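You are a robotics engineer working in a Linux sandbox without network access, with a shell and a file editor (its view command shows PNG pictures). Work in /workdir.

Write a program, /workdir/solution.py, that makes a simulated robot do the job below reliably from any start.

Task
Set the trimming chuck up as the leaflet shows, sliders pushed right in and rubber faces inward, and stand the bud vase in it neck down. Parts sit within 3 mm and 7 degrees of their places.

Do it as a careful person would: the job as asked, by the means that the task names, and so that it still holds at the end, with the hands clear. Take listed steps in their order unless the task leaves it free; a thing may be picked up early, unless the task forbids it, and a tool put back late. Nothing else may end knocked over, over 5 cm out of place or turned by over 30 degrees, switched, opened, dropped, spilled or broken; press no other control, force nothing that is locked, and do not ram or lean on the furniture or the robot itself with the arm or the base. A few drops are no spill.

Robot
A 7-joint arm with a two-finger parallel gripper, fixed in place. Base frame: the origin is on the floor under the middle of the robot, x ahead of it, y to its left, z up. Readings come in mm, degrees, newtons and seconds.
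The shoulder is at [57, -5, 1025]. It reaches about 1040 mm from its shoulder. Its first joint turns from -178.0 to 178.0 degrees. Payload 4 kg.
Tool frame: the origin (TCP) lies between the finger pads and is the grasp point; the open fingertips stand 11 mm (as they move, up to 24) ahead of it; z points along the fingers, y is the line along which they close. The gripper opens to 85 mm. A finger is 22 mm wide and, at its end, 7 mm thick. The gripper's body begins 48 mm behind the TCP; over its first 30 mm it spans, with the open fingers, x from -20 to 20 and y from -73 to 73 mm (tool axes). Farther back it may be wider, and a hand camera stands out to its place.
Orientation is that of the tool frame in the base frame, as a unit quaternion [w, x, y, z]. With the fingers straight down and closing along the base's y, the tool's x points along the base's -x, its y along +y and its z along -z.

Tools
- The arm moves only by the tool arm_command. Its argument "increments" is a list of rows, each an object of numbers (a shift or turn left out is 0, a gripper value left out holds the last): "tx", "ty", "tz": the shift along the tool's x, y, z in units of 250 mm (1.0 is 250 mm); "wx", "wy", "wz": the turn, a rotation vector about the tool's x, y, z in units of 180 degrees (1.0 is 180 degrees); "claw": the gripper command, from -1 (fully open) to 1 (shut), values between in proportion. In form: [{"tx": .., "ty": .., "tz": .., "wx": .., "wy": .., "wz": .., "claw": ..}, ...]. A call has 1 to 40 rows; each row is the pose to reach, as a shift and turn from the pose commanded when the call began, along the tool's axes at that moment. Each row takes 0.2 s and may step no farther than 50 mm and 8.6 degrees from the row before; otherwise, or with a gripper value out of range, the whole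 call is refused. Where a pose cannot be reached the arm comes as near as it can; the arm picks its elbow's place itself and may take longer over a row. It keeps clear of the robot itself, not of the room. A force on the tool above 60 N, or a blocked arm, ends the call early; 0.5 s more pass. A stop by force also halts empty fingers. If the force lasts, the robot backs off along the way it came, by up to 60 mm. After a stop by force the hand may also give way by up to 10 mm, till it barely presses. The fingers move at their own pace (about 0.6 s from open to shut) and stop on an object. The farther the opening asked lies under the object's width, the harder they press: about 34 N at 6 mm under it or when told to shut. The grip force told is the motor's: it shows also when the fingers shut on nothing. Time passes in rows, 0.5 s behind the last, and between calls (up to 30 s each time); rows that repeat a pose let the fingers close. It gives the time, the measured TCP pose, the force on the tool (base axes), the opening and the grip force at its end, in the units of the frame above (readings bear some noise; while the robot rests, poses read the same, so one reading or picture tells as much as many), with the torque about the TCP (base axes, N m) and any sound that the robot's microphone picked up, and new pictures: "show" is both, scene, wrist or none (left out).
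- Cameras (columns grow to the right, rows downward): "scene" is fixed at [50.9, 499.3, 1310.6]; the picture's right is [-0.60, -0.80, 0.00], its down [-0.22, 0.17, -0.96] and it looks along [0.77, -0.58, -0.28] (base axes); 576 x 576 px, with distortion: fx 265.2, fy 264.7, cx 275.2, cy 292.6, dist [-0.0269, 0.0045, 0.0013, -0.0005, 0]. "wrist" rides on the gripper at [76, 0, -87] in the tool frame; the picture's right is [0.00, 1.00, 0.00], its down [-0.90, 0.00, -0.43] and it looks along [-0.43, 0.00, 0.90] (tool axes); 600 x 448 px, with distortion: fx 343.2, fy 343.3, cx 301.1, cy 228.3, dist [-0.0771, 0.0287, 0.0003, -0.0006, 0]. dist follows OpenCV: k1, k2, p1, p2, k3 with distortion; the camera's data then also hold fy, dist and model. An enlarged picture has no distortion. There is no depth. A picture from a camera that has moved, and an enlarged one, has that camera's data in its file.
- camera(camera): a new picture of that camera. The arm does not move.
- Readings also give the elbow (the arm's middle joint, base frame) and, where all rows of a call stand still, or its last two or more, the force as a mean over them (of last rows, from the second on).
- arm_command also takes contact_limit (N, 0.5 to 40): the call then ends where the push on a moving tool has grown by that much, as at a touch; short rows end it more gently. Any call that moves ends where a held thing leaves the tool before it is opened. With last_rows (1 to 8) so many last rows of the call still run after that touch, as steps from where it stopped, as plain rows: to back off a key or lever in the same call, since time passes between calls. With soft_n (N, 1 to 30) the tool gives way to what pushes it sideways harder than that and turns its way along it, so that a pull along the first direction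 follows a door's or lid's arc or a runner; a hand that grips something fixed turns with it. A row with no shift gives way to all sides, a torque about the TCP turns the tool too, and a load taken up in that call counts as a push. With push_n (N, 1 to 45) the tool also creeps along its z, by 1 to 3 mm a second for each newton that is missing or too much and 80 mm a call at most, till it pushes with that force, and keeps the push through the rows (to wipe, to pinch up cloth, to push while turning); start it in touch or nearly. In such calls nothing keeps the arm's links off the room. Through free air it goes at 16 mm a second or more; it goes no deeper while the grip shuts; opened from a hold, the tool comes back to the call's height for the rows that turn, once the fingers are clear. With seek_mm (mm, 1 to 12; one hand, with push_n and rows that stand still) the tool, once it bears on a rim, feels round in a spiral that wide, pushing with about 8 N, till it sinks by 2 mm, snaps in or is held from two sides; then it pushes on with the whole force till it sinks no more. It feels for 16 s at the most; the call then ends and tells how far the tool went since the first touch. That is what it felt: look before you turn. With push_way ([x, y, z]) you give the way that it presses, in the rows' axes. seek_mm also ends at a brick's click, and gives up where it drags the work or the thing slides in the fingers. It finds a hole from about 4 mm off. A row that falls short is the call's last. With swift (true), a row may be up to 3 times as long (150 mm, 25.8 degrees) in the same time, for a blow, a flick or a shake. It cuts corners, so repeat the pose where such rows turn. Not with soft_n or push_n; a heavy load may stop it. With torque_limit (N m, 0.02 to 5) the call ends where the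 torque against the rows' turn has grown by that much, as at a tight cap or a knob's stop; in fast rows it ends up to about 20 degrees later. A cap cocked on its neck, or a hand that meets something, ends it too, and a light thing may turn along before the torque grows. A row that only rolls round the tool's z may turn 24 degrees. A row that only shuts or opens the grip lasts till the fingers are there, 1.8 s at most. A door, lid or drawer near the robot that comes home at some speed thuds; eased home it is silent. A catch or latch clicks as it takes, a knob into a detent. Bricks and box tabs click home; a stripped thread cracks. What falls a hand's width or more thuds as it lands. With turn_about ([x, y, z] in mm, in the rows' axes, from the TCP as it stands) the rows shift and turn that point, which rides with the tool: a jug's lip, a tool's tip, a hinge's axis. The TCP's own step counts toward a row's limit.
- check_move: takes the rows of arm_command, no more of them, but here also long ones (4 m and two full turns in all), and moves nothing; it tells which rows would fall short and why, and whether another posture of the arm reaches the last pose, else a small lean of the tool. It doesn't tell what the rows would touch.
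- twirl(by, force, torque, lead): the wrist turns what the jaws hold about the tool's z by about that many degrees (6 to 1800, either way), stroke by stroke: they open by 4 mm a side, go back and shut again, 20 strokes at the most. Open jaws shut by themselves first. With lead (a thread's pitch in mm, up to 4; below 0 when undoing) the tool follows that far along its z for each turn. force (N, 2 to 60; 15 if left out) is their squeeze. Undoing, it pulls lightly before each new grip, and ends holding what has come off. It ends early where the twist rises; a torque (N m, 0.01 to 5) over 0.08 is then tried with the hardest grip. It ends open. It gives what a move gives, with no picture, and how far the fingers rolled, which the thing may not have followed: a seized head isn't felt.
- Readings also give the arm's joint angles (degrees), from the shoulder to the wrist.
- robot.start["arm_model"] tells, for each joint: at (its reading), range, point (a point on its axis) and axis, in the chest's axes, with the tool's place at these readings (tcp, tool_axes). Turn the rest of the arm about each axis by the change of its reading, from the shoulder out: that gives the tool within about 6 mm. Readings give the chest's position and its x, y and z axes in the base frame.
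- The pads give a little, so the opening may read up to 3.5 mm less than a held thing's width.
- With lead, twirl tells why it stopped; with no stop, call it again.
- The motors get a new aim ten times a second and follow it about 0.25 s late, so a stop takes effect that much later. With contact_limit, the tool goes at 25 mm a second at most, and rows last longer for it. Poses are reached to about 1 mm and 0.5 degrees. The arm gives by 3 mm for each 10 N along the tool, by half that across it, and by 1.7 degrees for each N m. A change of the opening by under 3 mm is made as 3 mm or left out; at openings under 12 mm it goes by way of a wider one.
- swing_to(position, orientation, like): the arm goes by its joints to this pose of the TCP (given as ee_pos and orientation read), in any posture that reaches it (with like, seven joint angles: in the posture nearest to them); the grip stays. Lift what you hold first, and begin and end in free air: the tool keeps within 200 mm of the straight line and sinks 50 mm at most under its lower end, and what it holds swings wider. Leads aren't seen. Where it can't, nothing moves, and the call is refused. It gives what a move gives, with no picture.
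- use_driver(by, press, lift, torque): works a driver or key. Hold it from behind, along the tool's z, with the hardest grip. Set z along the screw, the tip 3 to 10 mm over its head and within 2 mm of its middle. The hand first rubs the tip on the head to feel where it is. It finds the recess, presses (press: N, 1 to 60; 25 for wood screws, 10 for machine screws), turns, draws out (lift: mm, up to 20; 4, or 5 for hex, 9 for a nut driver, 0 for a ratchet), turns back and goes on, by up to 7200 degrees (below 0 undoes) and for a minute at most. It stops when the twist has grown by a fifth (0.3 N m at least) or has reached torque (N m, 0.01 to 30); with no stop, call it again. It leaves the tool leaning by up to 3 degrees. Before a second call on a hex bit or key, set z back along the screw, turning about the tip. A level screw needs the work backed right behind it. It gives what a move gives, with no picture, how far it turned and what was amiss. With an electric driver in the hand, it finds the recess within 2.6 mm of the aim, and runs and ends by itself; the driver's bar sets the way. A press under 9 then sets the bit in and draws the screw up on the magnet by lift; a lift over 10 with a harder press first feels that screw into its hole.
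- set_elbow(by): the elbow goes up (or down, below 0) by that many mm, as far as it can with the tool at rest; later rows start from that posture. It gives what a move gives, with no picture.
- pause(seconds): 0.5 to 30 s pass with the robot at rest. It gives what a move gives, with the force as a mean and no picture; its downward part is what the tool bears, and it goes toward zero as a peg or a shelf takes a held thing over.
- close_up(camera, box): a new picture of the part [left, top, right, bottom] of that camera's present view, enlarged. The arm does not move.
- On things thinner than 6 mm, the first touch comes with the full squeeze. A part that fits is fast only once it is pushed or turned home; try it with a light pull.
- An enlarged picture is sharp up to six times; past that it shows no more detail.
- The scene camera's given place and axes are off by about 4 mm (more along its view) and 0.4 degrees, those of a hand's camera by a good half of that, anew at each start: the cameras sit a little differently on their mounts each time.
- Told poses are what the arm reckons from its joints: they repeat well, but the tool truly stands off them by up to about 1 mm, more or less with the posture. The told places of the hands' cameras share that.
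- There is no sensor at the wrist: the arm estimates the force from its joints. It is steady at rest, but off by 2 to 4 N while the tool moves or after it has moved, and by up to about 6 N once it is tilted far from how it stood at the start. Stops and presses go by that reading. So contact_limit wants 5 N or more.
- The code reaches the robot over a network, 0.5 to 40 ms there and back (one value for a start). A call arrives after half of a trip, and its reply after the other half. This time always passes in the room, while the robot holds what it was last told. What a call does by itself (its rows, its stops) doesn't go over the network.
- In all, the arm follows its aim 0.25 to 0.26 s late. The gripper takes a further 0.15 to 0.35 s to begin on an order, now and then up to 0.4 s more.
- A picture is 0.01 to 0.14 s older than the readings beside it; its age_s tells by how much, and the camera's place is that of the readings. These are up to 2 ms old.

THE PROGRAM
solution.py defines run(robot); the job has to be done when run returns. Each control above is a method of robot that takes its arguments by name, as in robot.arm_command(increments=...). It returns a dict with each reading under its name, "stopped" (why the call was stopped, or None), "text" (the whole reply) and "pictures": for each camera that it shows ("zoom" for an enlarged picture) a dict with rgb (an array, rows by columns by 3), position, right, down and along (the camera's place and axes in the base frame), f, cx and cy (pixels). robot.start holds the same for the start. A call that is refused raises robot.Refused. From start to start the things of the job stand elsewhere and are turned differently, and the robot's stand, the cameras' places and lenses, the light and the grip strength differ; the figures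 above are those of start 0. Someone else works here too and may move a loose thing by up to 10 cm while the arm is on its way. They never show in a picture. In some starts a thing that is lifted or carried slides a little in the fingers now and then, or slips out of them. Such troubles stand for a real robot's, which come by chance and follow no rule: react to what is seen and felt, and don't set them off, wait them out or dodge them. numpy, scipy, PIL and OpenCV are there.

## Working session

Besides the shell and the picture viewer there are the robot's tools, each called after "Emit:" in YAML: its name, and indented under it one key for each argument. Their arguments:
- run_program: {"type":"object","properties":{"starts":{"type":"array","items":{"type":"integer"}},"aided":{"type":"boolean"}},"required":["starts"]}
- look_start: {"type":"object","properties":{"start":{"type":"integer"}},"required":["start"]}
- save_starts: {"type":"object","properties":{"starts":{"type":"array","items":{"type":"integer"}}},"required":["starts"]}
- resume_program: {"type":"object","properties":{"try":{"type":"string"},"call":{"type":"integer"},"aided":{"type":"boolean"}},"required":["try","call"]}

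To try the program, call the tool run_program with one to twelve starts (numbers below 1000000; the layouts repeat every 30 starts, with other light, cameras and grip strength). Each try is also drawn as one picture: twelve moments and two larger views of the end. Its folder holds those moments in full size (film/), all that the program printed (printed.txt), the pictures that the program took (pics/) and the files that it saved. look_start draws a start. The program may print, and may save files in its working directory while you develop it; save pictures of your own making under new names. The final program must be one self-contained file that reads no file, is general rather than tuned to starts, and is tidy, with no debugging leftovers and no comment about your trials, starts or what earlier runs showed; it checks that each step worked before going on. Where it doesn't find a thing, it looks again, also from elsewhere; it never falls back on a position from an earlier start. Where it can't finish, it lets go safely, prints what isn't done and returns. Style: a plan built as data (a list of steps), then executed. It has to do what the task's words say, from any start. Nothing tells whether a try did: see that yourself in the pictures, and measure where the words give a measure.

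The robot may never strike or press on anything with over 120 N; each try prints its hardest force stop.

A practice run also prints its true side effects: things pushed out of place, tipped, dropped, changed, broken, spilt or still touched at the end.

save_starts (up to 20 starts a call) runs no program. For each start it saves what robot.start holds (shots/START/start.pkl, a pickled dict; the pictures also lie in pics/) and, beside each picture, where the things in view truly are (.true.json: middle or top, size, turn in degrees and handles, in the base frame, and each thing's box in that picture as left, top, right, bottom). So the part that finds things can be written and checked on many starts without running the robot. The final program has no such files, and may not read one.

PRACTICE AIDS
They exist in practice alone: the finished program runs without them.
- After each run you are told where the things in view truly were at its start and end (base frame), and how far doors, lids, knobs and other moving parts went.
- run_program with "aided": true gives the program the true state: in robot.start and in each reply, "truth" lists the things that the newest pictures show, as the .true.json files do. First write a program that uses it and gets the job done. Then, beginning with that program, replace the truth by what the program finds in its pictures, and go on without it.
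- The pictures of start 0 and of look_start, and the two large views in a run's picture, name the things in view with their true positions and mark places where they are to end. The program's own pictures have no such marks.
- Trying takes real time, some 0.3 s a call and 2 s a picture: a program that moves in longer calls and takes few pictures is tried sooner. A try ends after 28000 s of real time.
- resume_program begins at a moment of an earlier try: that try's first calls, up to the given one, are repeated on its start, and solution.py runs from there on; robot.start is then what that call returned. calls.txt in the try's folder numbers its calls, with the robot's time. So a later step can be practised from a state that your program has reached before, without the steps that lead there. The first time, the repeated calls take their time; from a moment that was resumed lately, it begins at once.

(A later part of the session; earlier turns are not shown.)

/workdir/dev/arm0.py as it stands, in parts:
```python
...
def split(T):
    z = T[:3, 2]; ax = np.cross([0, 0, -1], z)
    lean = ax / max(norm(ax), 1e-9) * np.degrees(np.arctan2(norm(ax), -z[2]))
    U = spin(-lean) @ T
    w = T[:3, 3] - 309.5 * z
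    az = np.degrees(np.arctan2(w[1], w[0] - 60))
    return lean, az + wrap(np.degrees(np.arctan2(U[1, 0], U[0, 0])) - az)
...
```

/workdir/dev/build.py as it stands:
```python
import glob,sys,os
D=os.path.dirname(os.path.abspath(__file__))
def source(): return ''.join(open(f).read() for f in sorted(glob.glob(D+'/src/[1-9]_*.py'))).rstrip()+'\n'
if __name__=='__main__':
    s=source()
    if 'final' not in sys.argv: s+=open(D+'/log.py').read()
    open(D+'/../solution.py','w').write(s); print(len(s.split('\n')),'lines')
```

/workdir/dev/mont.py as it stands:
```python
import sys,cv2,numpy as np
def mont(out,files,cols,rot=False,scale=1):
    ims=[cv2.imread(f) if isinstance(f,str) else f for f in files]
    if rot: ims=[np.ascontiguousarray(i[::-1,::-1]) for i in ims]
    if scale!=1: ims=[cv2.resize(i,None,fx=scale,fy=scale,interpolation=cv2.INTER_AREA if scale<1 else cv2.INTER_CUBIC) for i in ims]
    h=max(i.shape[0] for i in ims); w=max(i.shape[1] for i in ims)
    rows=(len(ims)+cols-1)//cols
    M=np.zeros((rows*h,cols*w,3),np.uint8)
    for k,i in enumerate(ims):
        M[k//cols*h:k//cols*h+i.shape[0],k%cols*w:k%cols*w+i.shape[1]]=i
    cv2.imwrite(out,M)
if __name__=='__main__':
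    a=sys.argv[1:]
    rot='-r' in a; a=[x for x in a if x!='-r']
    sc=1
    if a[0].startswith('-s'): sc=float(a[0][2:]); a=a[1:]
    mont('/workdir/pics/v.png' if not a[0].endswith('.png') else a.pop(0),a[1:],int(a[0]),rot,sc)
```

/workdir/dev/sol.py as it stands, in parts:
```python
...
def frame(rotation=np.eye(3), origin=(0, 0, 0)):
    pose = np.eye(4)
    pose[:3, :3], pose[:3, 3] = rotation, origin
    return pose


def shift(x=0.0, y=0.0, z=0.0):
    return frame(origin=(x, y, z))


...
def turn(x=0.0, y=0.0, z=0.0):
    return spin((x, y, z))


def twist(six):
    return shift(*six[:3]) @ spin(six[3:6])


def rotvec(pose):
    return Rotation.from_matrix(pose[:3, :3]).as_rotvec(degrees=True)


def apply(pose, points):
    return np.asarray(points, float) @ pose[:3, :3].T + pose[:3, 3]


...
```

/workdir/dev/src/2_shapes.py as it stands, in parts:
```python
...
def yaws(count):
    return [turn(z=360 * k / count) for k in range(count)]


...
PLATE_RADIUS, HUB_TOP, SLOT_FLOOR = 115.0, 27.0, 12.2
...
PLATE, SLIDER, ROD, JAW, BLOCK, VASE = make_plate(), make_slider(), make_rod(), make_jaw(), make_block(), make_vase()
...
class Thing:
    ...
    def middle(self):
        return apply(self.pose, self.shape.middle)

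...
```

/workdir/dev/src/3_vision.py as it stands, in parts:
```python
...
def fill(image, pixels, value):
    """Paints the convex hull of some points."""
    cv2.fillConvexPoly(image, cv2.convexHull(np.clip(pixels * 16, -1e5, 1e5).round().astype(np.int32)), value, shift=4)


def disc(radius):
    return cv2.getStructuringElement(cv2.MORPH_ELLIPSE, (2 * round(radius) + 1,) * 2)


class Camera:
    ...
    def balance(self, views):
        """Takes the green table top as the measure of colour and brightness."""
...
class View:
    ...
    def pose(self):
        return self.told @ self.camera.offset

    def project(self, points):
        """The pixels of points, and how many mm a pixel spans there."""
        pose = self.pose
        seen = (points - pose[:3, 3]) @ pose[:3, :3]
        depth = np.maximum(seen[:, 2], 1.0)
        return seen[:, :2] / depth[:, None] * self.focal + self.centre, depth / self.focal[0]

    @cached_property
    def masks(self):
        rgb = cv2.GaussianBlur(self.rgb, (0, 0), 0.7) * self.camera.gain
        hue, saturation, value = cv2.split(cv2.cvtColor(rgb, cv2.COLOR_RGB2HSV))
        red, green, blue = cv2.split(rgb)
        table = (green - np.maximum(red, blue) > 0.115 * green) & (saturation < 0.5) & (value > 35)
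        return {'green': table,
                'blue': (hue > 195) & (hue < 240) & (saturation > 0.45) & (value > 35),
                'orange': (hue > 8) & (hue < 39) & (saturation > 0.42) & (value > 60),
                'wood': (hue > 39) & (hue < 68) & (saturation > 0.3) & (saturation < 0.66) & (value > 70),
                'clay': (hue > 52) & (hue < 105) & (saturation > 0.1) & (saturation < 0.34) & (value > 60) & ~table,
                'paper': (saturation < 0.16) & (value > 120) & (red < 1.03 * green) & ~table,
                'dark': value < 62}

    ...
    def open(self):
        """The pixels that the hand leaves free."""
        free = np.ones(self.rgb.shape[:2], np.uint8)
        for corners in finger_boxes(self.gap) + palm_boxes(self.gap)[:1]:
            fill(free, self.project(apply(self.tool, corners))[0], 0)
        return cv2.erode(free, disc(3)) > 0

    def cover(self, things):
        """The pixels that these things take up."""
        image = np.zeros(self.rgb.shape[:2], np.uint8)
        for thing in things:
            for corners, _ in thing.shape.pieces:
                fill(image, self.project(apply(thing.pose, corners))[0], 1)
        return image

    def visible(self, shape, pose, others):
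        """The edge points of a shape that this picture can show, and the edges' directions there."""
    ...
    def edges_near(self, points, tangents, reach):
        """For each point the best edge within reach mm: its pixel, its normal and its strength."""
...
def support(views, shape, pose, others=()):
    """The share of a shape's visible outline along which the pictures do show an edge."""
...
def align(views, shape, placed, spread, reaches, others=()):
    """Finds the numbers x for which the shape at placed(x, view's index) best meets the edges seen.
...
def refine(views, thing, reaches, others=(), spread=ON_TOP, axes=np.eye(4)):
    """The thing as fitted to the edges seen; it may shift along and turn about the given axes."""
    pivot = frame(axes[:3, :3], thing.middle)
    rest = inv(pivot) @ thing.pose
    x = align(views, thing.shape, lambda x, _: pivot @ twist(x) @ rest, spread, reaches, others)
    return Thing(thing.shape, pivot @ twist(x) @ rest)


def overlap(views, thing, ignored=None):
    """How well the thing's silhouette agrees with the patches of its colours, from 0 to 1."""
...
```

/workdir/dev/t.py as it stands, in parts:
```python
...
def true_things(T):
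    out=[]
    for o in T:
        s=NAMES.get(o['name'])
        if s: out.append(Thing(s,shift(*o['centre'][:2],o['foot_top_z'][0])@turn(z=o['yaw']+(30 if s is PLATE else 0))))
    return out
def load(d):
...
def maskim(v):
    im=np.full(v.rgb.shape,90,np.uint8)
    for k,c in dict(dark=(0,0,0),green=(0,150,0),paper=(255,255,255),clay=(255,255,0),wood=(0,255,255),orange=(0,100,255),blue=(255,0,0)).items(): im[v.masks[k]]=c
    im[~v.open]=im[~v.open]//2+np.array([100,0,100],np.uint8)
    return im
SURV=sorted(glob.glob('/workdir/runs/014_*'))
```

View /workdir/pics/a.png

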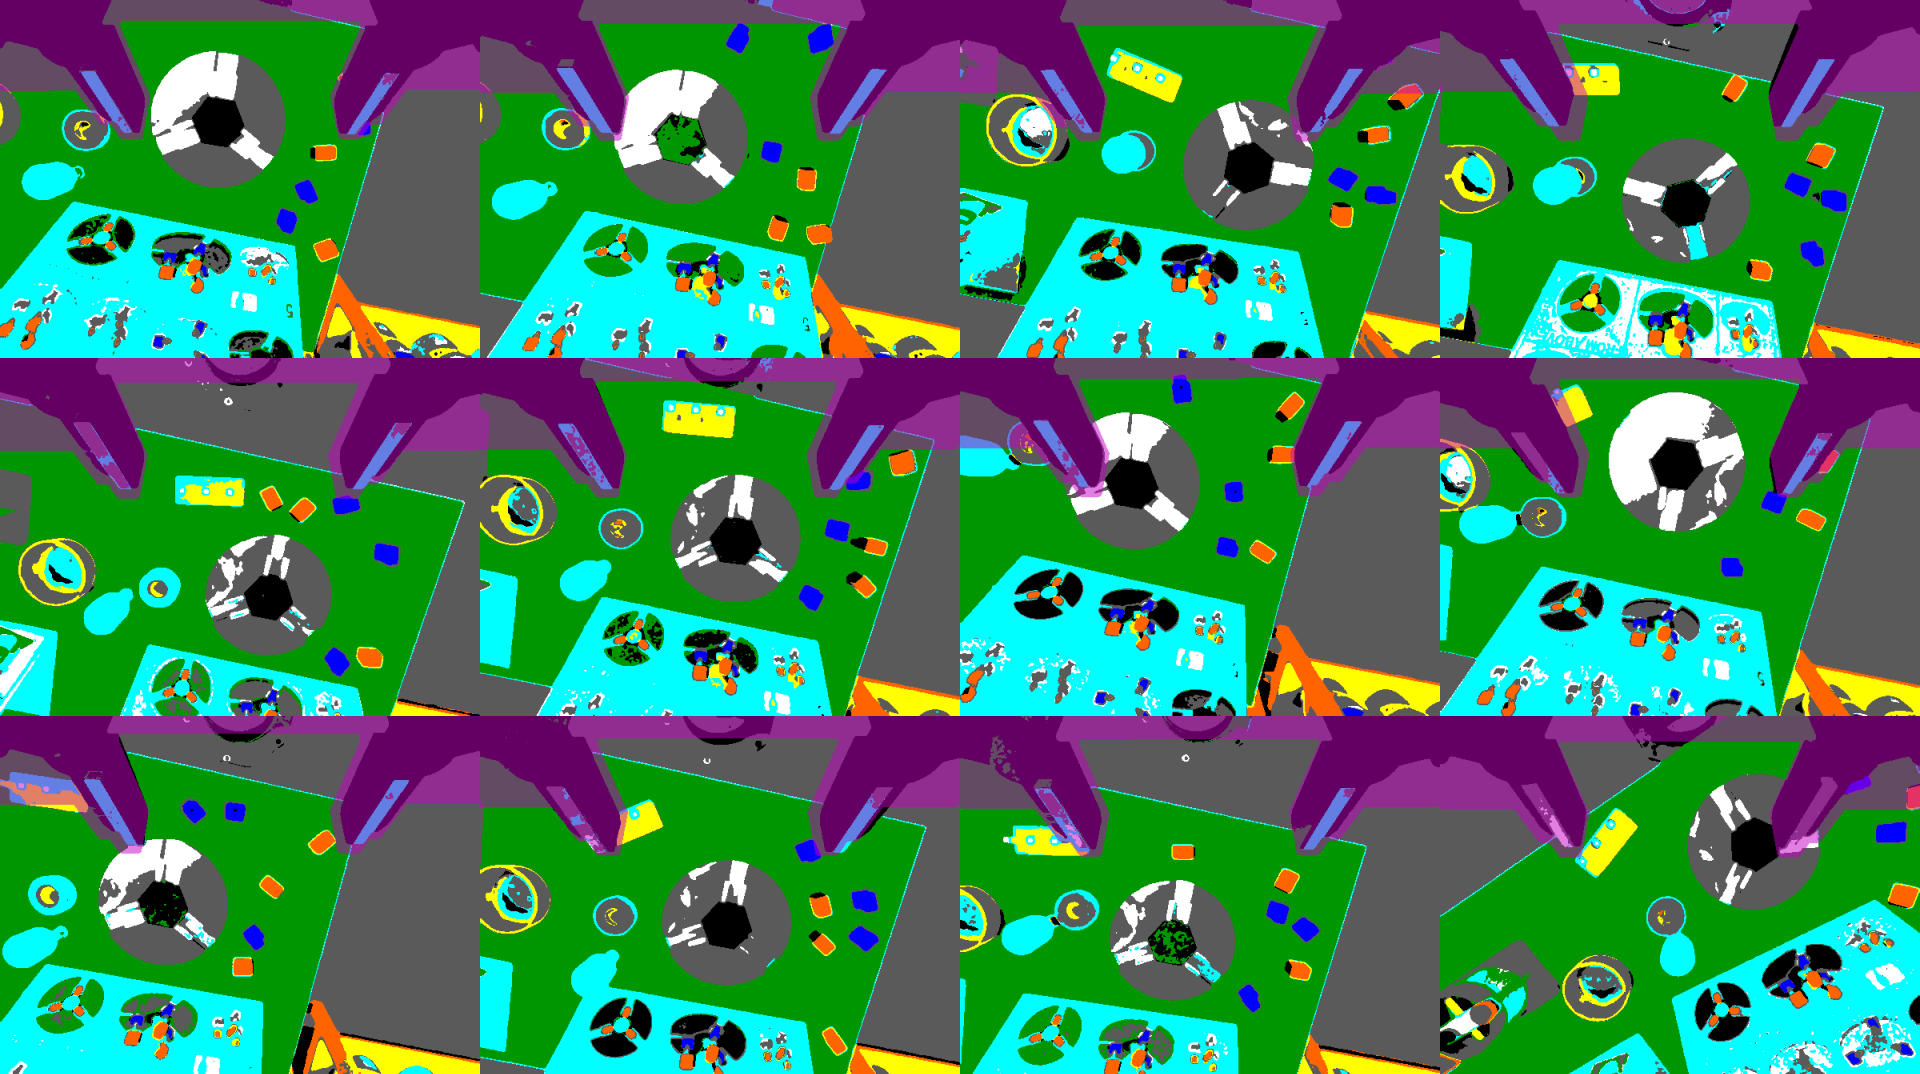

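```bash
cd /workdir/dev/src
python3 - <<'EOF'
s=open('3_vision.py').read()
a=s.index("        table = (green - np.max"); b=s.index("    @cached_property\n    def hand")
s=s[:a]+"""        table = (green - np.maximum(red, blue) > 0.115 * green) & (saturation < 0.5) & (value > 55)
        return {'green': table,
                'blue': (hue > 195) & (hue < 240) & (saturation > 0.45) & (value > 35),
                'orange': (hue > 8) & (hue < 39) & (saturation > 0.42) & (value > 60),
                'wood': (hue > 39) & (hue < 68) & (saturation > 0.25) & (saturation < 0.66) & (value > 70),
                'pale': (hue > 52) & (hue < 115) & (saturation > 0.06) & (saturation < 0.36) & (value > 60) & ~table,
                'steel': ~table,
                'dark': value < 62}

"""+s[b:]
open('3_vision.py','w').write(s)
EOF
sed -i "s/'clay'/'pale'/" 2_shapes.py; sed -i "s/paper=(255,255,255),clay=/pale=/" ../t.py
cat > 4_finders.py <<'EOF'
# -------------------------------------------------------------------------------------- finding

CELL, GRID_CORNER, GRID_SIZE = 2.5, np.array([50.0, -600.0]), (440, 580)      # a raster seen from above


def cells(points):
    return (np.asarray(points)[..., :2] - GRID_CORNER) / CELL


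def cell_place(row, column):
    return GRID_CORNER + CELL * np.array([column, row])


def from_above(views, masks, height):
    """For each cell of a level plane: the share of the views in which it is masked, and their count."""
    total, seen = np.zeros(GRID_SIZE[::-1], np.float32), np.zeros(GRID_SIZE[::-1], np.float32)
    plane = np.array([(CELL, 0, GRID_CORNER[0]), (0, CELL, GRID_CORNER[1]), (0, 0, height), (0, 0, 1)])
    for view, mask in zip(views, masks):
        onto = np.vstack([np.c_[np.diag(view.focal), view.centre], (0, 0, 1)]) @ (inv(view.pose) @ plane)[:3]
        for layer, image in ((total, mask & view.open), (seen, view.open)):
            layer += cv2.warpPerspective(image.astype(np.float32), onto, GRID_SIZE,
                                         flags=cv2.INTER_LINEAR | cv2.WARP_INVERSE_MAP)
    return total / np.maximum(seen, 0.5), seen


def colour_from_above(views, colour, height):
    return from_above(views, [view.masks[colour] for view in views], height)[0]


def ring_mean(image, inner, outer):
    span = np.arange(-int(outer / CELL), int(outer / CELL) + 1) * CELL
    radius = np.hypot(*np.meshgrid(span, span))
    kernel = ((radius >= inner) & (radius <= outer)).astype(np.float32)
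    return cv2.filter2D(image, -1, kernel / kernel.sum(), borderType=cv2.BORDER_CONSTANT)


def find_plate(views, levels):
    """The plate, a disc with a dark hub, on a table at about one of the levels; None if it isn't seen."""
    best = (0, None)
    for level in levels:
        green, dark = (colour_from_above(views, colour, level + HUB_TOP) for colour in ('green', 'dark'))
        likeness = (np.minimum(ring_mean(green, 120, 136), 0.7) * 2 - 2 * ring_mean(green, 45, 110)
                    + ring_mean(dark, 0, 38) - ring_mean(dark, 48, 110))
        if likeness.max() > best[0]:
            best = likeness.max(), shift(*cell_place(*np.unravel_index(likeness.argmax(), likeness.shape)), level)
    if best[0] < 1:
        return None
    spread = (20, 20, 20 if len(levels) > 1 else 0.01, 0.01, 0.01, 20)
    fits = [refine(views, Thing(PLATE, best[1] @ turn(z=yaw)), (9, 5, 3), spread=spread) for yaw in range(0, 120, 15)]
    plate = refine(views, max(fits, key=lambda fit: support(views, PLATE, fit.pose)), (3, 2), spread=spread)
    return plate if support(views, PLATE, plate.pose) > 0.3 else None


def calibrate(views, plate):
    """Corrects the camera's mount from views of the plate from several sides; returns the plate."""
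    def placed(x, k):
        eye = views[k].pose
        return (eye @ inv(twist(x[4:10])) @ shift(*x[10 + 3 * k:13 + 3 * k]) @ inv(eye)
                @ plate.pose @ shift(*x[:3]) @ turn(z=x[3]))

    x = align(views, PLATE, placed, [20] * 4 + [0.5] * 3 + [0.06] * 3 + [0.1] * 3 * len(views), (6, 4, 2, 1.5, 1))
    views[0].camera.offset = views[0].camera.offset @ twist(x[4:10])
    return Thing(PLATE, plate.pose @ shift(*x[:3]) @ turn(z=x[3]))


def table_top(views, plate):
    """The cells in which bare table is seen, and those of the whole top with what stands on it."""
    share, seen = from_above(views, [view.masks['green'] for view in views], plate.pose[2, 3])
    bare = cv2.morphologyEx((share * seen > 0.6).astype(np.uint8), cv2.MORPH_OPEN, disc(4))
    top = bare.copy()
    fill(top, cells(apply(plate.pose, PLATE.corners)), 1)
    labels, _ = ndimage.label(top)
    top = (labels == labels[tuple(cells(plate.middle).astype(int)[::-1])]).astype(np.uint8)
    top = ndimage.binary_fill_holes(cv2.morphologyEx(top, cv2.MORPH_CLOSE, disc(40 / CELL)))
    return (bare > 0) & top, top


def climb(views, thing, ignored):
    """Slides and turns a thing on its level till its silhouette agrees best."""
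    best = overlap(views, thing, ignored), thing
    for size in (4, 4, 2, 1):
        for move in (shift(x=size), shift(y=size), turn(z=2.5 * size)):
            for way in (move, inv(move)):
                for _ in range(4):
                    pivot = shift(*best[1].middle)
                    moved = Thing(thing.shape, pivot @ way @ inv(pivot) @ best[1].pose)
                    score = overlap(views, moved, ignored)
                    if score <= best[0]:
                        break
                    best = score, moved
    return best


def facing(views, point):
    """The views that have the point in free sight."""
    chosen = []
    for view in views:
        pixel = view.project(point[None])[0][0].round().astype(int)
        if (pixel > 5).all() and (pixel < view.size - 5).all() and view.open[pixel[1], pixel[0]]:
            chosen.append(view)
    return chosen


def recognise(views, shape, spot, rests, others):
    """The best pose of a shape that lies about at the spot in one of the rests, with its score."""
    views = facing(views, spot + (0, 0, shape.middle[2] if rests[0] is shape.rests[0] else 10))
    if not views:
        return 0, None
    ignored = [view.cover([o for o in others if o.shape.colour == shape.colour]) > 0 for view in views]
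    found = []
    for rest in rests:
        turns = yaws(1 if shape is VASE and rest is shape.rests[0] else 24)
        guesses = [Thing(shape, shift(*spot) @ yaw @ rest) for yaw in turns]
        scores = np.array([overlap(views, guess, ignored) for guess in guesses])
        peaks = np.flatnonzero((scores >= np.roll(scores, 1)) & (scores >= np.roll(scores, -1)))
        for k in sorted(peaks, key=lambda k: -scores[k])[:4]:
            if scores[k] > 0.25:
                found.append(climb(views, guesses[k], ignored))
    best = 0, None
    for score, thing in found:
        if score > max(score for score, _ in found) - 0.12:
            thing = refine(views, thing, (3, 1.5), others)
            score = (2 * overlap(views, thing, ignored) + support(views, shape, thing.pose, others)) / 3
            best = max(best, (score, thing), key=lambda pair: pair[0])
    return best


def spots(views, shape, height, region, others, count):
    """The places in the region where the shape's colour gathers at this height, the likeliest first."""
    masks = [view.masks[shape.colour] & (view.cover(others) == 0) for view in views]
    share = from_above(views, masks, height)[0]
    size = np.sort(np.ptp(shape.corners, axis=0))[0] / 2
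    likeness = cv2.GaussianBlur(share, (0, 0), max(0.6 * size, 6) / CELL) - ring_mean(share, shape.radius + 5, shape.radius + 20)
    peaks = np.argwhere((likeness == ndimage.maximum_filter(likeness, int(30 / CELL))) & (likeness > 0.2) & region)
    return [cell_place(*peak) for peak in sorted(peaks, key=lambda peak: -likeness[tuple(peak)])[:count]]


EOF
cd ..; cat > t2.py <<'EOF'
from t import *
ims=[]
for d in SURV[int(sys.argv[1]):int(sys.argv[2])]:
    V,cam,T=load(d); S=V[:6]; cam.balance(S); TT=true_things(T); t0=time.time()
    def err(t):
        o=min((o for o in TT if o.shape is t.shape),key=lambda o:norm(o.middle-t.middle))
        a=min((rotvec(inv(o.pose@l)@t.pose) for l in t.shape.likes),key=norm)
        return '(%.1f %.1f %.1f %.0f)'%(*(t.middle-o.middle),norm(a))
    pl=find_plate(S,range(680,801,10)); s=d[-2:]+' plate '+err(pl)+' %.2f'%support(S,PLATE,pl.pose)
    pl=calibrate(V[6:],pl); print(s,err(pl),cam.offset[:3,3],rotvec(cam.offset),'%.2f %.2f'%(support(S,PLATE,pl.pose),support(V[6:],PLATE,pl.pose)),'t %.1f'%(time.time()-t0))
    bare,top=table_top(S,pl); z=pl.pose[2,3]; found=[pl]
    for sh,h,n in((SLIDER,20,5),(JAW,16,5),(BLOCK,20,3),(VASE,80,4)):
        out=[]
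        for sp in spots(S,sh,z+h,top,[],n):
            sc,t=recognise(S,sh,np.r_[sp,z],sh.rests[:1],[])
            out.append('%.2f'%sc+(err(t) if t else ''))
            if sc>.6: found.append(t)
        print('   ',sh.name,*out,'t %.1f'%(time.time()-t0))
EOF
(python3 t2.py 0 6 > /tmp/o1 2>&1 & python3 t2.py 6 12 > /tmp/o2 2>&1; wait); cat /tmp/o1 /tmp/o2
```

```text
31 plate (2.2 0.6 -3.4 0) 0.69 (0.9 0.9 -0.7 0) [ 0.29  0.73 -2.74] [-0.06 -0.11 -0.04] 0.64 0.90 t 3.4
    slider 0.76(2.0 -0.5 -0.7 4) 0.75(1.0 -0.4 -0.7 3) 0.79(0.7 0.3 -0.7 3) t 4.2
    jaw 0.80(1.4 -0.2 -0.7 1) 0.77(-0.1 0.9 -0.7 1) 0.76(1.4 0.3 -0.7 1) 0.35(-38.3 -775.0 -0.7 26) t 4.6
    block 0.76(4.4 8.1 -0.7 1) 0.72(-6.7 -11.7 -0.7 1) 0.74(7.1 13.1 -0.7 1) t 4.9
    vase 0.58(-81.9 -138.8 -0.7 7) 0.81(-0.0 -0.5 -0.7 7) 0.65(85.1 -174.6 -0.7 6) 0.49(70.8 146.9 -0.7 3) t 5.2
36 plate (0.1 -0.4 0.1 0) 0.85 (-1.0 -0.1 -1.3 0) [0.55 0.75 0.37] [ 0.02 -0.07 -0.04] 0.77 0.92 t 3.6
    slider 0.82(-0.6 0.4 -1.3 2) 0.83(0.0 -0.5 -1.3 1) 0.82(-0.6 -0.5 -1.3 2) t 4.3
    jaw 0.86(0.3 0.0 -1.3 1) 0.85(0.2 -0.2 -1.3 1) 0.80(-0.0 -0.2 -1.3 1) 0.32(-175.0 -765.7 -1.3 147) t 4.6
    block 0.88(-0.8 -0.5 -1.3 0) 0.88(-0.8 -0.4 -1.3 0) 0.00 t 4.8
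    vase 0.86(-0.2 -1.1 -1.3 0) 0.56(-111.5 -130.6 -1.3 4) 0.64(52.2 -164.6 -1.3 4) 0.57(45.7 401.7 -1.3 2) t 5.0
37 plate (-2.3 3.3 -1.1 0) 0.71 (-1.6 -0.0 -1.2 0) [ 0.76  0.64 -1.28] [0.04 0.17 0.05] 0.64 0.90 t 3.5
    slider 0.78(-0.8 0.8 -1.2 0) 0.77(-1.4 1.5 -1.2 2) 0.75(-1.5 0.8 -1.2 1) t 3.9
    jaw 0.79(-1.2 1.1 -1.2 0) 0.76(-0.9 0.9 -1.2 0) 0.80(-1.5 0.8 -1.2 0) 0.38(-69.7 -894.5 -1.2 134) 0.35(-47.1 -906.3 -1.2 26) t 4.3
    block 0.83(-0.9 0.7 -1.2 0) 0.83(-0.9 0.7 -1.2 0) 0.00 t 4.6
    vase 0.74(0.0 1.9 -7.2 6) 0.42(-9.0 -157.8 -7.2 4) 0.61(168.4 -193.0 -7.2 7) 0.51(150.6 63.0 -7.2 4) t 4.9
45 plate (-3.3 -2.4 3.5 0) 0.74 (-0.5 0.0 -0.6 0) [-2.52 -1.07  1.46] [ 0.15 -0.03 -0.02] 0.55 0.86 t 3.9
    slider 0.77(-0.6 1.9 -0.6 1) 0.76(-1.2 1.3 -0.6 2) 0.80(-1.2 0.8 -0.6 1) t 4.5
    jaw 0.81(-0.9 1.2 -0.6 0) 0.82(-0.6 1.4 -0.6 4) 0.73(-0.9 1.5 -0.6 4) 0.48(72.3 -743.7 -0.6 120) t 4.9
    block 0.84(-1.5 1.2 -0.6 0) 0.84(-1.5 1.2 -0.6 0) 0.84(-1.5 1.2 -0.6 0) t 5.5
    vase 0.75(1.1 -1.3 -6.6 5) 0.37(13.4 -164.3 -6.6 2) 0.50(182.8 139.9 -6.6 6) 0.51(155.0 325.4 -6.6 7) t 6.6
46 plate (-2.3 2.0 2.6 0) 0.72 (-0.5 -0.1 -0.2 0) [1.2  0.76 1.28] [0.09 0.14 0.05] 0.72 0.94 t 3.7
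    slider 0.83(0.7 -0.0 -0.2 1) 0.80(0.2 -0.3 -0.2 2) 0.82(-0.4 -0.3 -0.2 0) t 4.2
    jaw 0.86(1.0 -0.2 -0.2 1) 0.83(0.1 -0.0 -0.2 2) 0.84(-0.6 -0.6 -0.2 0) 0.40(110.2 -671.5 -0.2 76) 0.39(33.6 -669.1 -0.2 156) t 4.6
    block 0.84(0.2 -0.3 -0.2 0) 0.00 0.31(211.1 -238.6 -0.2 35) t 4.8
    vase 0.86(-0.4 -0.8 -0.2 5) 0.43(-56.4 -99.9 -0.2 4) 0.59(97.5 427.4 -0.2 0) 0.59(110.4 -242.1 -0.2 2) t 5.0
48 plate (1.9 2.1 -1.9 0) 0.84 (-0.4 0.7 -1.1 0) [ 0.48  0.58 -0.35] [-0.12 -0.02 -0.01] 0.73 0.91 t 3.5
    slider 0.82(0.2 2.1 -1.1 1) 0.84(-0.4 1.6 -1.1 1) 0.82(-0.3 2.2 -1.1 0) t 4.2
    jaw 0.83(-0.2 3.2 -1.1 1) 0.87(0.2 2.8 -1.1 0) 0.84(0.0 2.3 -1.1 1) 0.69(-96.7 -954.5 -1.1 90) t 4.5
    block 0.85(-0.2 2.1 -1.1 0) 0.85(-0.2 2.1 -1.1 0) 0.00 t 4.9
    vase 0.88(0.4 1.1 -1.1 2) 0.39(-96.7 -139.1 -1.1 4) 0.60(88.0 -167.9 -1.1 7) 0.50(73.1 152.3 -1.1 5) t 5.4
49 plate (-1.2 2.3 -0.1 0) 0.80 (-0.0 0.7 -0.7 0) [ 0.13 -0.46 -0.41] [0.09 0.08 0.02] 0.80 0.92 t 3.4
    slider 0.79(0.7 0.8 -0.7 1) 0.82(0.1 1.0 -0.7 0) 0.84(0.2 1.8 -0.7 2) t 4.2
    jaw 0.84(0.3 0.5 -0.7 1) 0.79(-0.6 1.6 -0.7 0) 0.79(-0.1 1.6 -0.7 2) t 4.6
    block 0.87(0.0 1.1 -0.7 0) 0.72(-5.3 -12.0 -0.7 0) 0.74(5.1 13.4 -0.7 0) t 5.1
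    vase 0.86(-0.3 -0.0 -0.7 2) 0.49(32.7 -120.6 -0.7 7) 0.62(194.4 -159.7 -0.7 3) 0.50(180.5 186.2 -0.7 2) t 5.4
50 plate (0.8 -0.2 -1.8 0) 0.82 (0.4 0.4 -1.4 0) [-1.27  1.15 -1.27] [ 0.05 -0.08 -0.02] 0.63 0.92 t 3.5
    slider 0.77(-0.2 0.4 -1.4 1) 0.79(-0.2 1.3 -1.4 1) 0.74(-0.3 1.2 -1.4 1) t 4.1
    jaw 0.86(-1.0 1.6 -1.4 1) 0.85(-0.6 1.1 -1.4 1) 0.85(-0.1 0.8 -1.4 2) 0.00 t 4.4
    block 0.85(-0.0 1.5 -1.4 1) 0.00 0.00 t 4.5
    vase 0.85(-0.3 -0.2 -1.4 7) 0.50(-56.6 -83.0 -1.4 2) 0.62(113.3 -123.0 -1.4 5) 0.49(92.2 203.4 -1.4 6) t 4.7
53 plate (-0.6 2.3 -0.2 0) 0.75 (0.5 -0.4 -0.5 0) [ 2.15 -0.43 -1.43] [0.05 0.07 0.  ] 0.68 0.91 t 3.4
    slider 0.80(1.3 -1.1 -0.5 2) 0.80(0.9 -1.4 -0.5 0) 0.81(1.2 -0.8 -0.5 0) t 3.9
    jaw 0.80(1.7 -0.8 -0.5 0) 0.85(0.8 -0.5 -0.5 1) 0.84(0.8 -0.9 -0.5 1) t 4.3
    block 0.76(1.2 -0.9 -0.5 0) 0.76(1.2 -0.9 -0.5 0) 0.76(1.2 -0.9 -0.5 0) t 4.5
    vase 0.65(81.3 -195.9 -0.5 6) 0.55(-90.3 -167.4 -0.5 2) 0.83(2.0 -1.3 -0.5 2) 0.49(62.8 -302.5 -0.5 6) t 4.7
58 plate (2.8 2.4 1.6 0) 0.83 (-1.0 0.9 -1.0 0) [0.51 2.94 3.47] [-0.13  0.01  0.02] 0.81 0.87 t 3.8
    slider 0.86(-1.2 0.7 -1.0 1) 0.84(-0.8 0.9 -1.0 0) 0.79(-1.0 -0.1 -1.0 0) t 4.7
    jaw 0.88(-1.2 0.8 -1.0 1) 0.82(-1.0 1.1 -1.0 2) 0.86(-0.8 0.6 -1.0 1) 0.43(-68.0 -862.9 -1.0 16) t 5.1
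    block 0.82(-1.3 0.4 -1.0 0) 0.75(-4.9 5.7 -1.0 0) 0.65(11.6 -18.7 -1.0 0) t 5.5
    vase 0.83(-0.9 0.6 -1.0 6) 0.48(-98.1 -161.1 -1.0 0) 0.64(82.1 -195.6 -1.0 5) 0.63(97.6 -193.2 -1.0 7) t 5.7
60 plate (0.8 0.6 -2.2 0) 0.84 (-0.1 0.6 -1.3 0) [-0.84  0.97 -1.77] [0.06 0.03 0.02] 0.73 0.90 t 3.5
    slider 0.78(0.3 -0.5 -1.3 0) 0.84(0.5 0.9 -1.3 2) 0.82(-0.3 0.9 -1.3 3) t 4.4
    jaw 0.82(0.7 0.4 -1.3 0) 0.83(-0.0 0.1 -1.3 0) 0.81(0.3 0.9 -1.3 0) 0.61(45.7 -701.5 -1.3 102) t 5.0
    block 0.86(-0.1 0.0 -1.3 0) 0.87(0.0 0.1 -1.3 0) 0.31(181.6 -143.3 -1.3 7) t 5.4
    vase 0.87(0.0 -0.3 -1.3 7) 0.55(-9.7 -131.3 -1.3 6) 0.65(167.9 -161.5 -1.3 6) 0.61(160.9 -281.6 -1.3 7) t 5.6
89 plate (-1.3 -0.8 -4.0 1) 0.83 (-0.7 -0.8 -1.5 1) [ 0.42 -0.32 -2.91] [ 0.09 -0.04 -0.03] 0.79 0.91 t 3.7
    slider 0.86(0.8 0.4 -1.5 1) 0.82(-0.6 0.5 -1.5 1) 0.86(-0.5 0.7 -1.5 1) t 4.2
    jaw 0.89(0.9 0.2 -1.5 0) 0.89(0.1 0.3 -1.5 0) 0.85(-1.3 0.3 -1.5 2) 0.62(406.7 -859.8 -1.5 48) t 4.6
    block 0.86(-0.3 -1.2 -1.5 0) 0.00 0.00 t 4.7
    vase 0.83(0.4 -1.8 -1.5 2) 0.51(28.9 142.2 -1.5 0) 0.57(-80.8 261.2 -1.5 1) 0.29(-222.8 157.8 -1.5 1) t 5.0
```

```bash
cd /workdir/dev; cat > t3.py <<'EOF'
from t import *
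from scipy.optimize import least_squares
from scipy.sparse import lil_matrix
D=[]
for d in SURV:
    V,cam,T=load(d); cam.balance(V[:6]); pl=[t for t in true_things(T) if t.shape is PLATE][0]
    pl=refine(V[6:],pl,(6,3)); pl=calibrate(V[6:],pl); obs=[]
    for v in V:
        t=refine([v],pl,(3,2,1.5),spread=(2,2,.5,.01,.01,1))
        P,Tg=v.visible(PLATE,t.pose,[])
        if len(P)<250: continue
        f,n,s=v.edges_near(apply(t.pose,P),Tg@t.pose[:3,:3].T,1.2); k=s>6
        obs.append((v,P[k],f[k],n[k]))
    D.append((cam.offset.copy(),pl,obs)); cam.offset=np.eye(4)
def group(P):
    r=np.hypot(P[:,0],P[:,1]); a=np.radians(np.round(np.degrees(np.arctan2(P[:,1],P[:,0]))/120)*120)
    y=-P[:,0]*np.sin(a)+P[:,1]*np.cos(a); lat=np.c_[-np.sin(a),np.cos(a),0*a]*np.sign(y)[:,None]; rad=np.c_[P[:,:2]/r[:,None],0*r]
    g=np.full(len(P),-1); d=lat.copy()
    for k,m in enumerate([(r>114.5)&(P[:,2]>20),(r>114.5)&(P[:,2]<20),(abs(abs(y)-11.1)<.01)&(r>41.6),(abs(abs(y)-18.7)<.01),(abs(abs(y)-15.8)<.01)&(P[:,2]>20),(abs(abs(y)-15.8)<.01)&(P[:,2]<20)]): g[m]=k
    g[(g<0)&(r<47)]=6; m=np.isin(g,(0,1,6)); d[m]=rad[m]
    return g,d
names='rim rimfloor lipin lipout slottop slotfloor hub'.split()
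N=len(D); nv=sum(len(o) for _,_,o in D)
G=[[group(o[1]) for o in obs] for _,_,obs in D]
def res(x,split=False):
    out=[];j=14+10*N; geo=np.r_[x[:14],0,0].reshape(8,2)
    for i,(off,pl,obs) in enumerate(D):
        y=x[14+10*i:24+10*i]; pose=shift(*pl.pose[:2,3],740)@frame(pl.pose[:3,:3])@shift(*y[:3])@turn(z=y[3])
        for (v,P,f,n),(g,d) in zip(obs,G[i]):
            Q=P+d*geo[g,0:1]+np.outer(geo[g,1],[0,0,1]); W=apply(pose,Q)
            C=apply(inv(v.told@twist(y[4:])@shift(*x[j:j+3])),W); j+=3
            r=((C[:,:2]/C[:,2:]*v.focal+v.centre-f)*n).sum(1)*np.median(C[:,2])/v.focal[0]/(.5 if v.zoom else 1.)
            out.append(np.sign(r)*np.sqrt(.25*np.log1p(r*r/.25)))
        out.append(np.r_[y[2]/.5,y[4:7]/1.5])
    out.append(x[14+10*N:]/.5); out.append(x[:14]/2)
    return out if split else np.concatenate(out)
x=np.zeros(14+10*N+3*nv)
for i,(off,pl,obs) in enumerate(D): x[18+10*i:21+10*i]=off[:3,3]; x[21+10*i:24+10*i]=rotvec(off)
o=res(x,True); S=lil_matrix((sum(map(len,o)),len(x)),dtype=bool); a=0;j=14+10*N;k=0
for i,(off,pl,obs) in enumerate(D):
    for _ in obs:
        b=a+len(o[k]);S[a:b,:14]=1;S[a:b,14+10*i:24+10*i]=1;S[a:b,j:j+3]=1;j+=3;a=b;k+=1
    S[a:a+4,14+10*i:24+10*i]=1;a+=4;k+=1
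for q in range(3*nv): S[a+q,14+10*N+q]=1
S[-14:,:14]=1
from scipy.optimize._numdiff import approx_derivative,group_columns
S=S.tocsc(); gr=group_columns(S)
for it in range(12):
    J=approx_derivative(res,x,method='2-point',abs_step=1e-4,sparsity=(S,gr)); r=res(x)
    x=x-np.linalg.solve((J.T@J).toarray()+1e-6*np.eye(len(x)),J.T@r)
print(dict(zip(names,x[:14].reshape(7,2).round(2).tolist())))
Y=x[14:14+10*N].reshape(N,10); print(Y[:,2:]); print(Y.mean(0))
sl=x[14+10*N:].reshape(-1,3); z=np.array([o[0].zoom for _,_,obs in D for o in obs]); print(sl[z].std(0),sl[z].mean(0),sl[~z].std(0),sl[~z].mean(0))
EOF
time python3 t3.py
```

```text
{'rim': [-0.54, 0.82], 'rimfloor': [-0.31, 0.51], 'lipin': [0.01, -0.01], 'lipout': [-0.08, 0.35], 'slottop': [-0.03, 0.57], 'slotfloor': [-0.05, 0.88], 'hub': [-0.07, 0.55]}
[[-0.29  0.34  0.63  0.76 -2.23 -0.07 -0.09 -0.4 ]
 [-0.28  0.06  1.25  1.02  0.27  0.03 -0.16 -0.13]
 [-0.42 -0.12  0.03  0.89 -1.07  0.08  0.3   0.21]
 [-0.21  0.31 -3.95 -0.37  1.97  0.26  0.27 -0.24]
 [ 0.08  0.14  1.16  1.47  2.05  0.19  0.18 -0.09]
 [-0.38  0.1   0.49  0.2  -0.39 -0.21  0.02 -0.11]
 [-0.08  0.19 -0.58 -0.29 -0.05  0.07  0.24 -0.13]
 [-0.5   0.25 -2.08  2.32 -1.04  0.21  0.13 -0.21]
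 [-0.19 -0.03  2.61 -0.27 -0.8   0.05  0.    0.01]
 [-0.5   0.01  0.5   3.78  3.85  0.04  0.01  0.01]
 [-0.54  0.09 -1.01  1.79 -1.63  0.16  0.1  -0.06]
 [-0.43  0.16  0.9   0.05 -2.97  0.07 -0.08 -0.2 ]]
[-0.03 -0.   -0.31  0.13 -0.    0.95 -0.17  0.07  0.08 -0.11]
[0.21 0.32 0.21] [-0.09 -0.01 -0.02] [0.34 0.3  0.34] [0.07 0.02 0.01]
real	0m17.958s
user	0m19.920s
sys	0m0.799s
```

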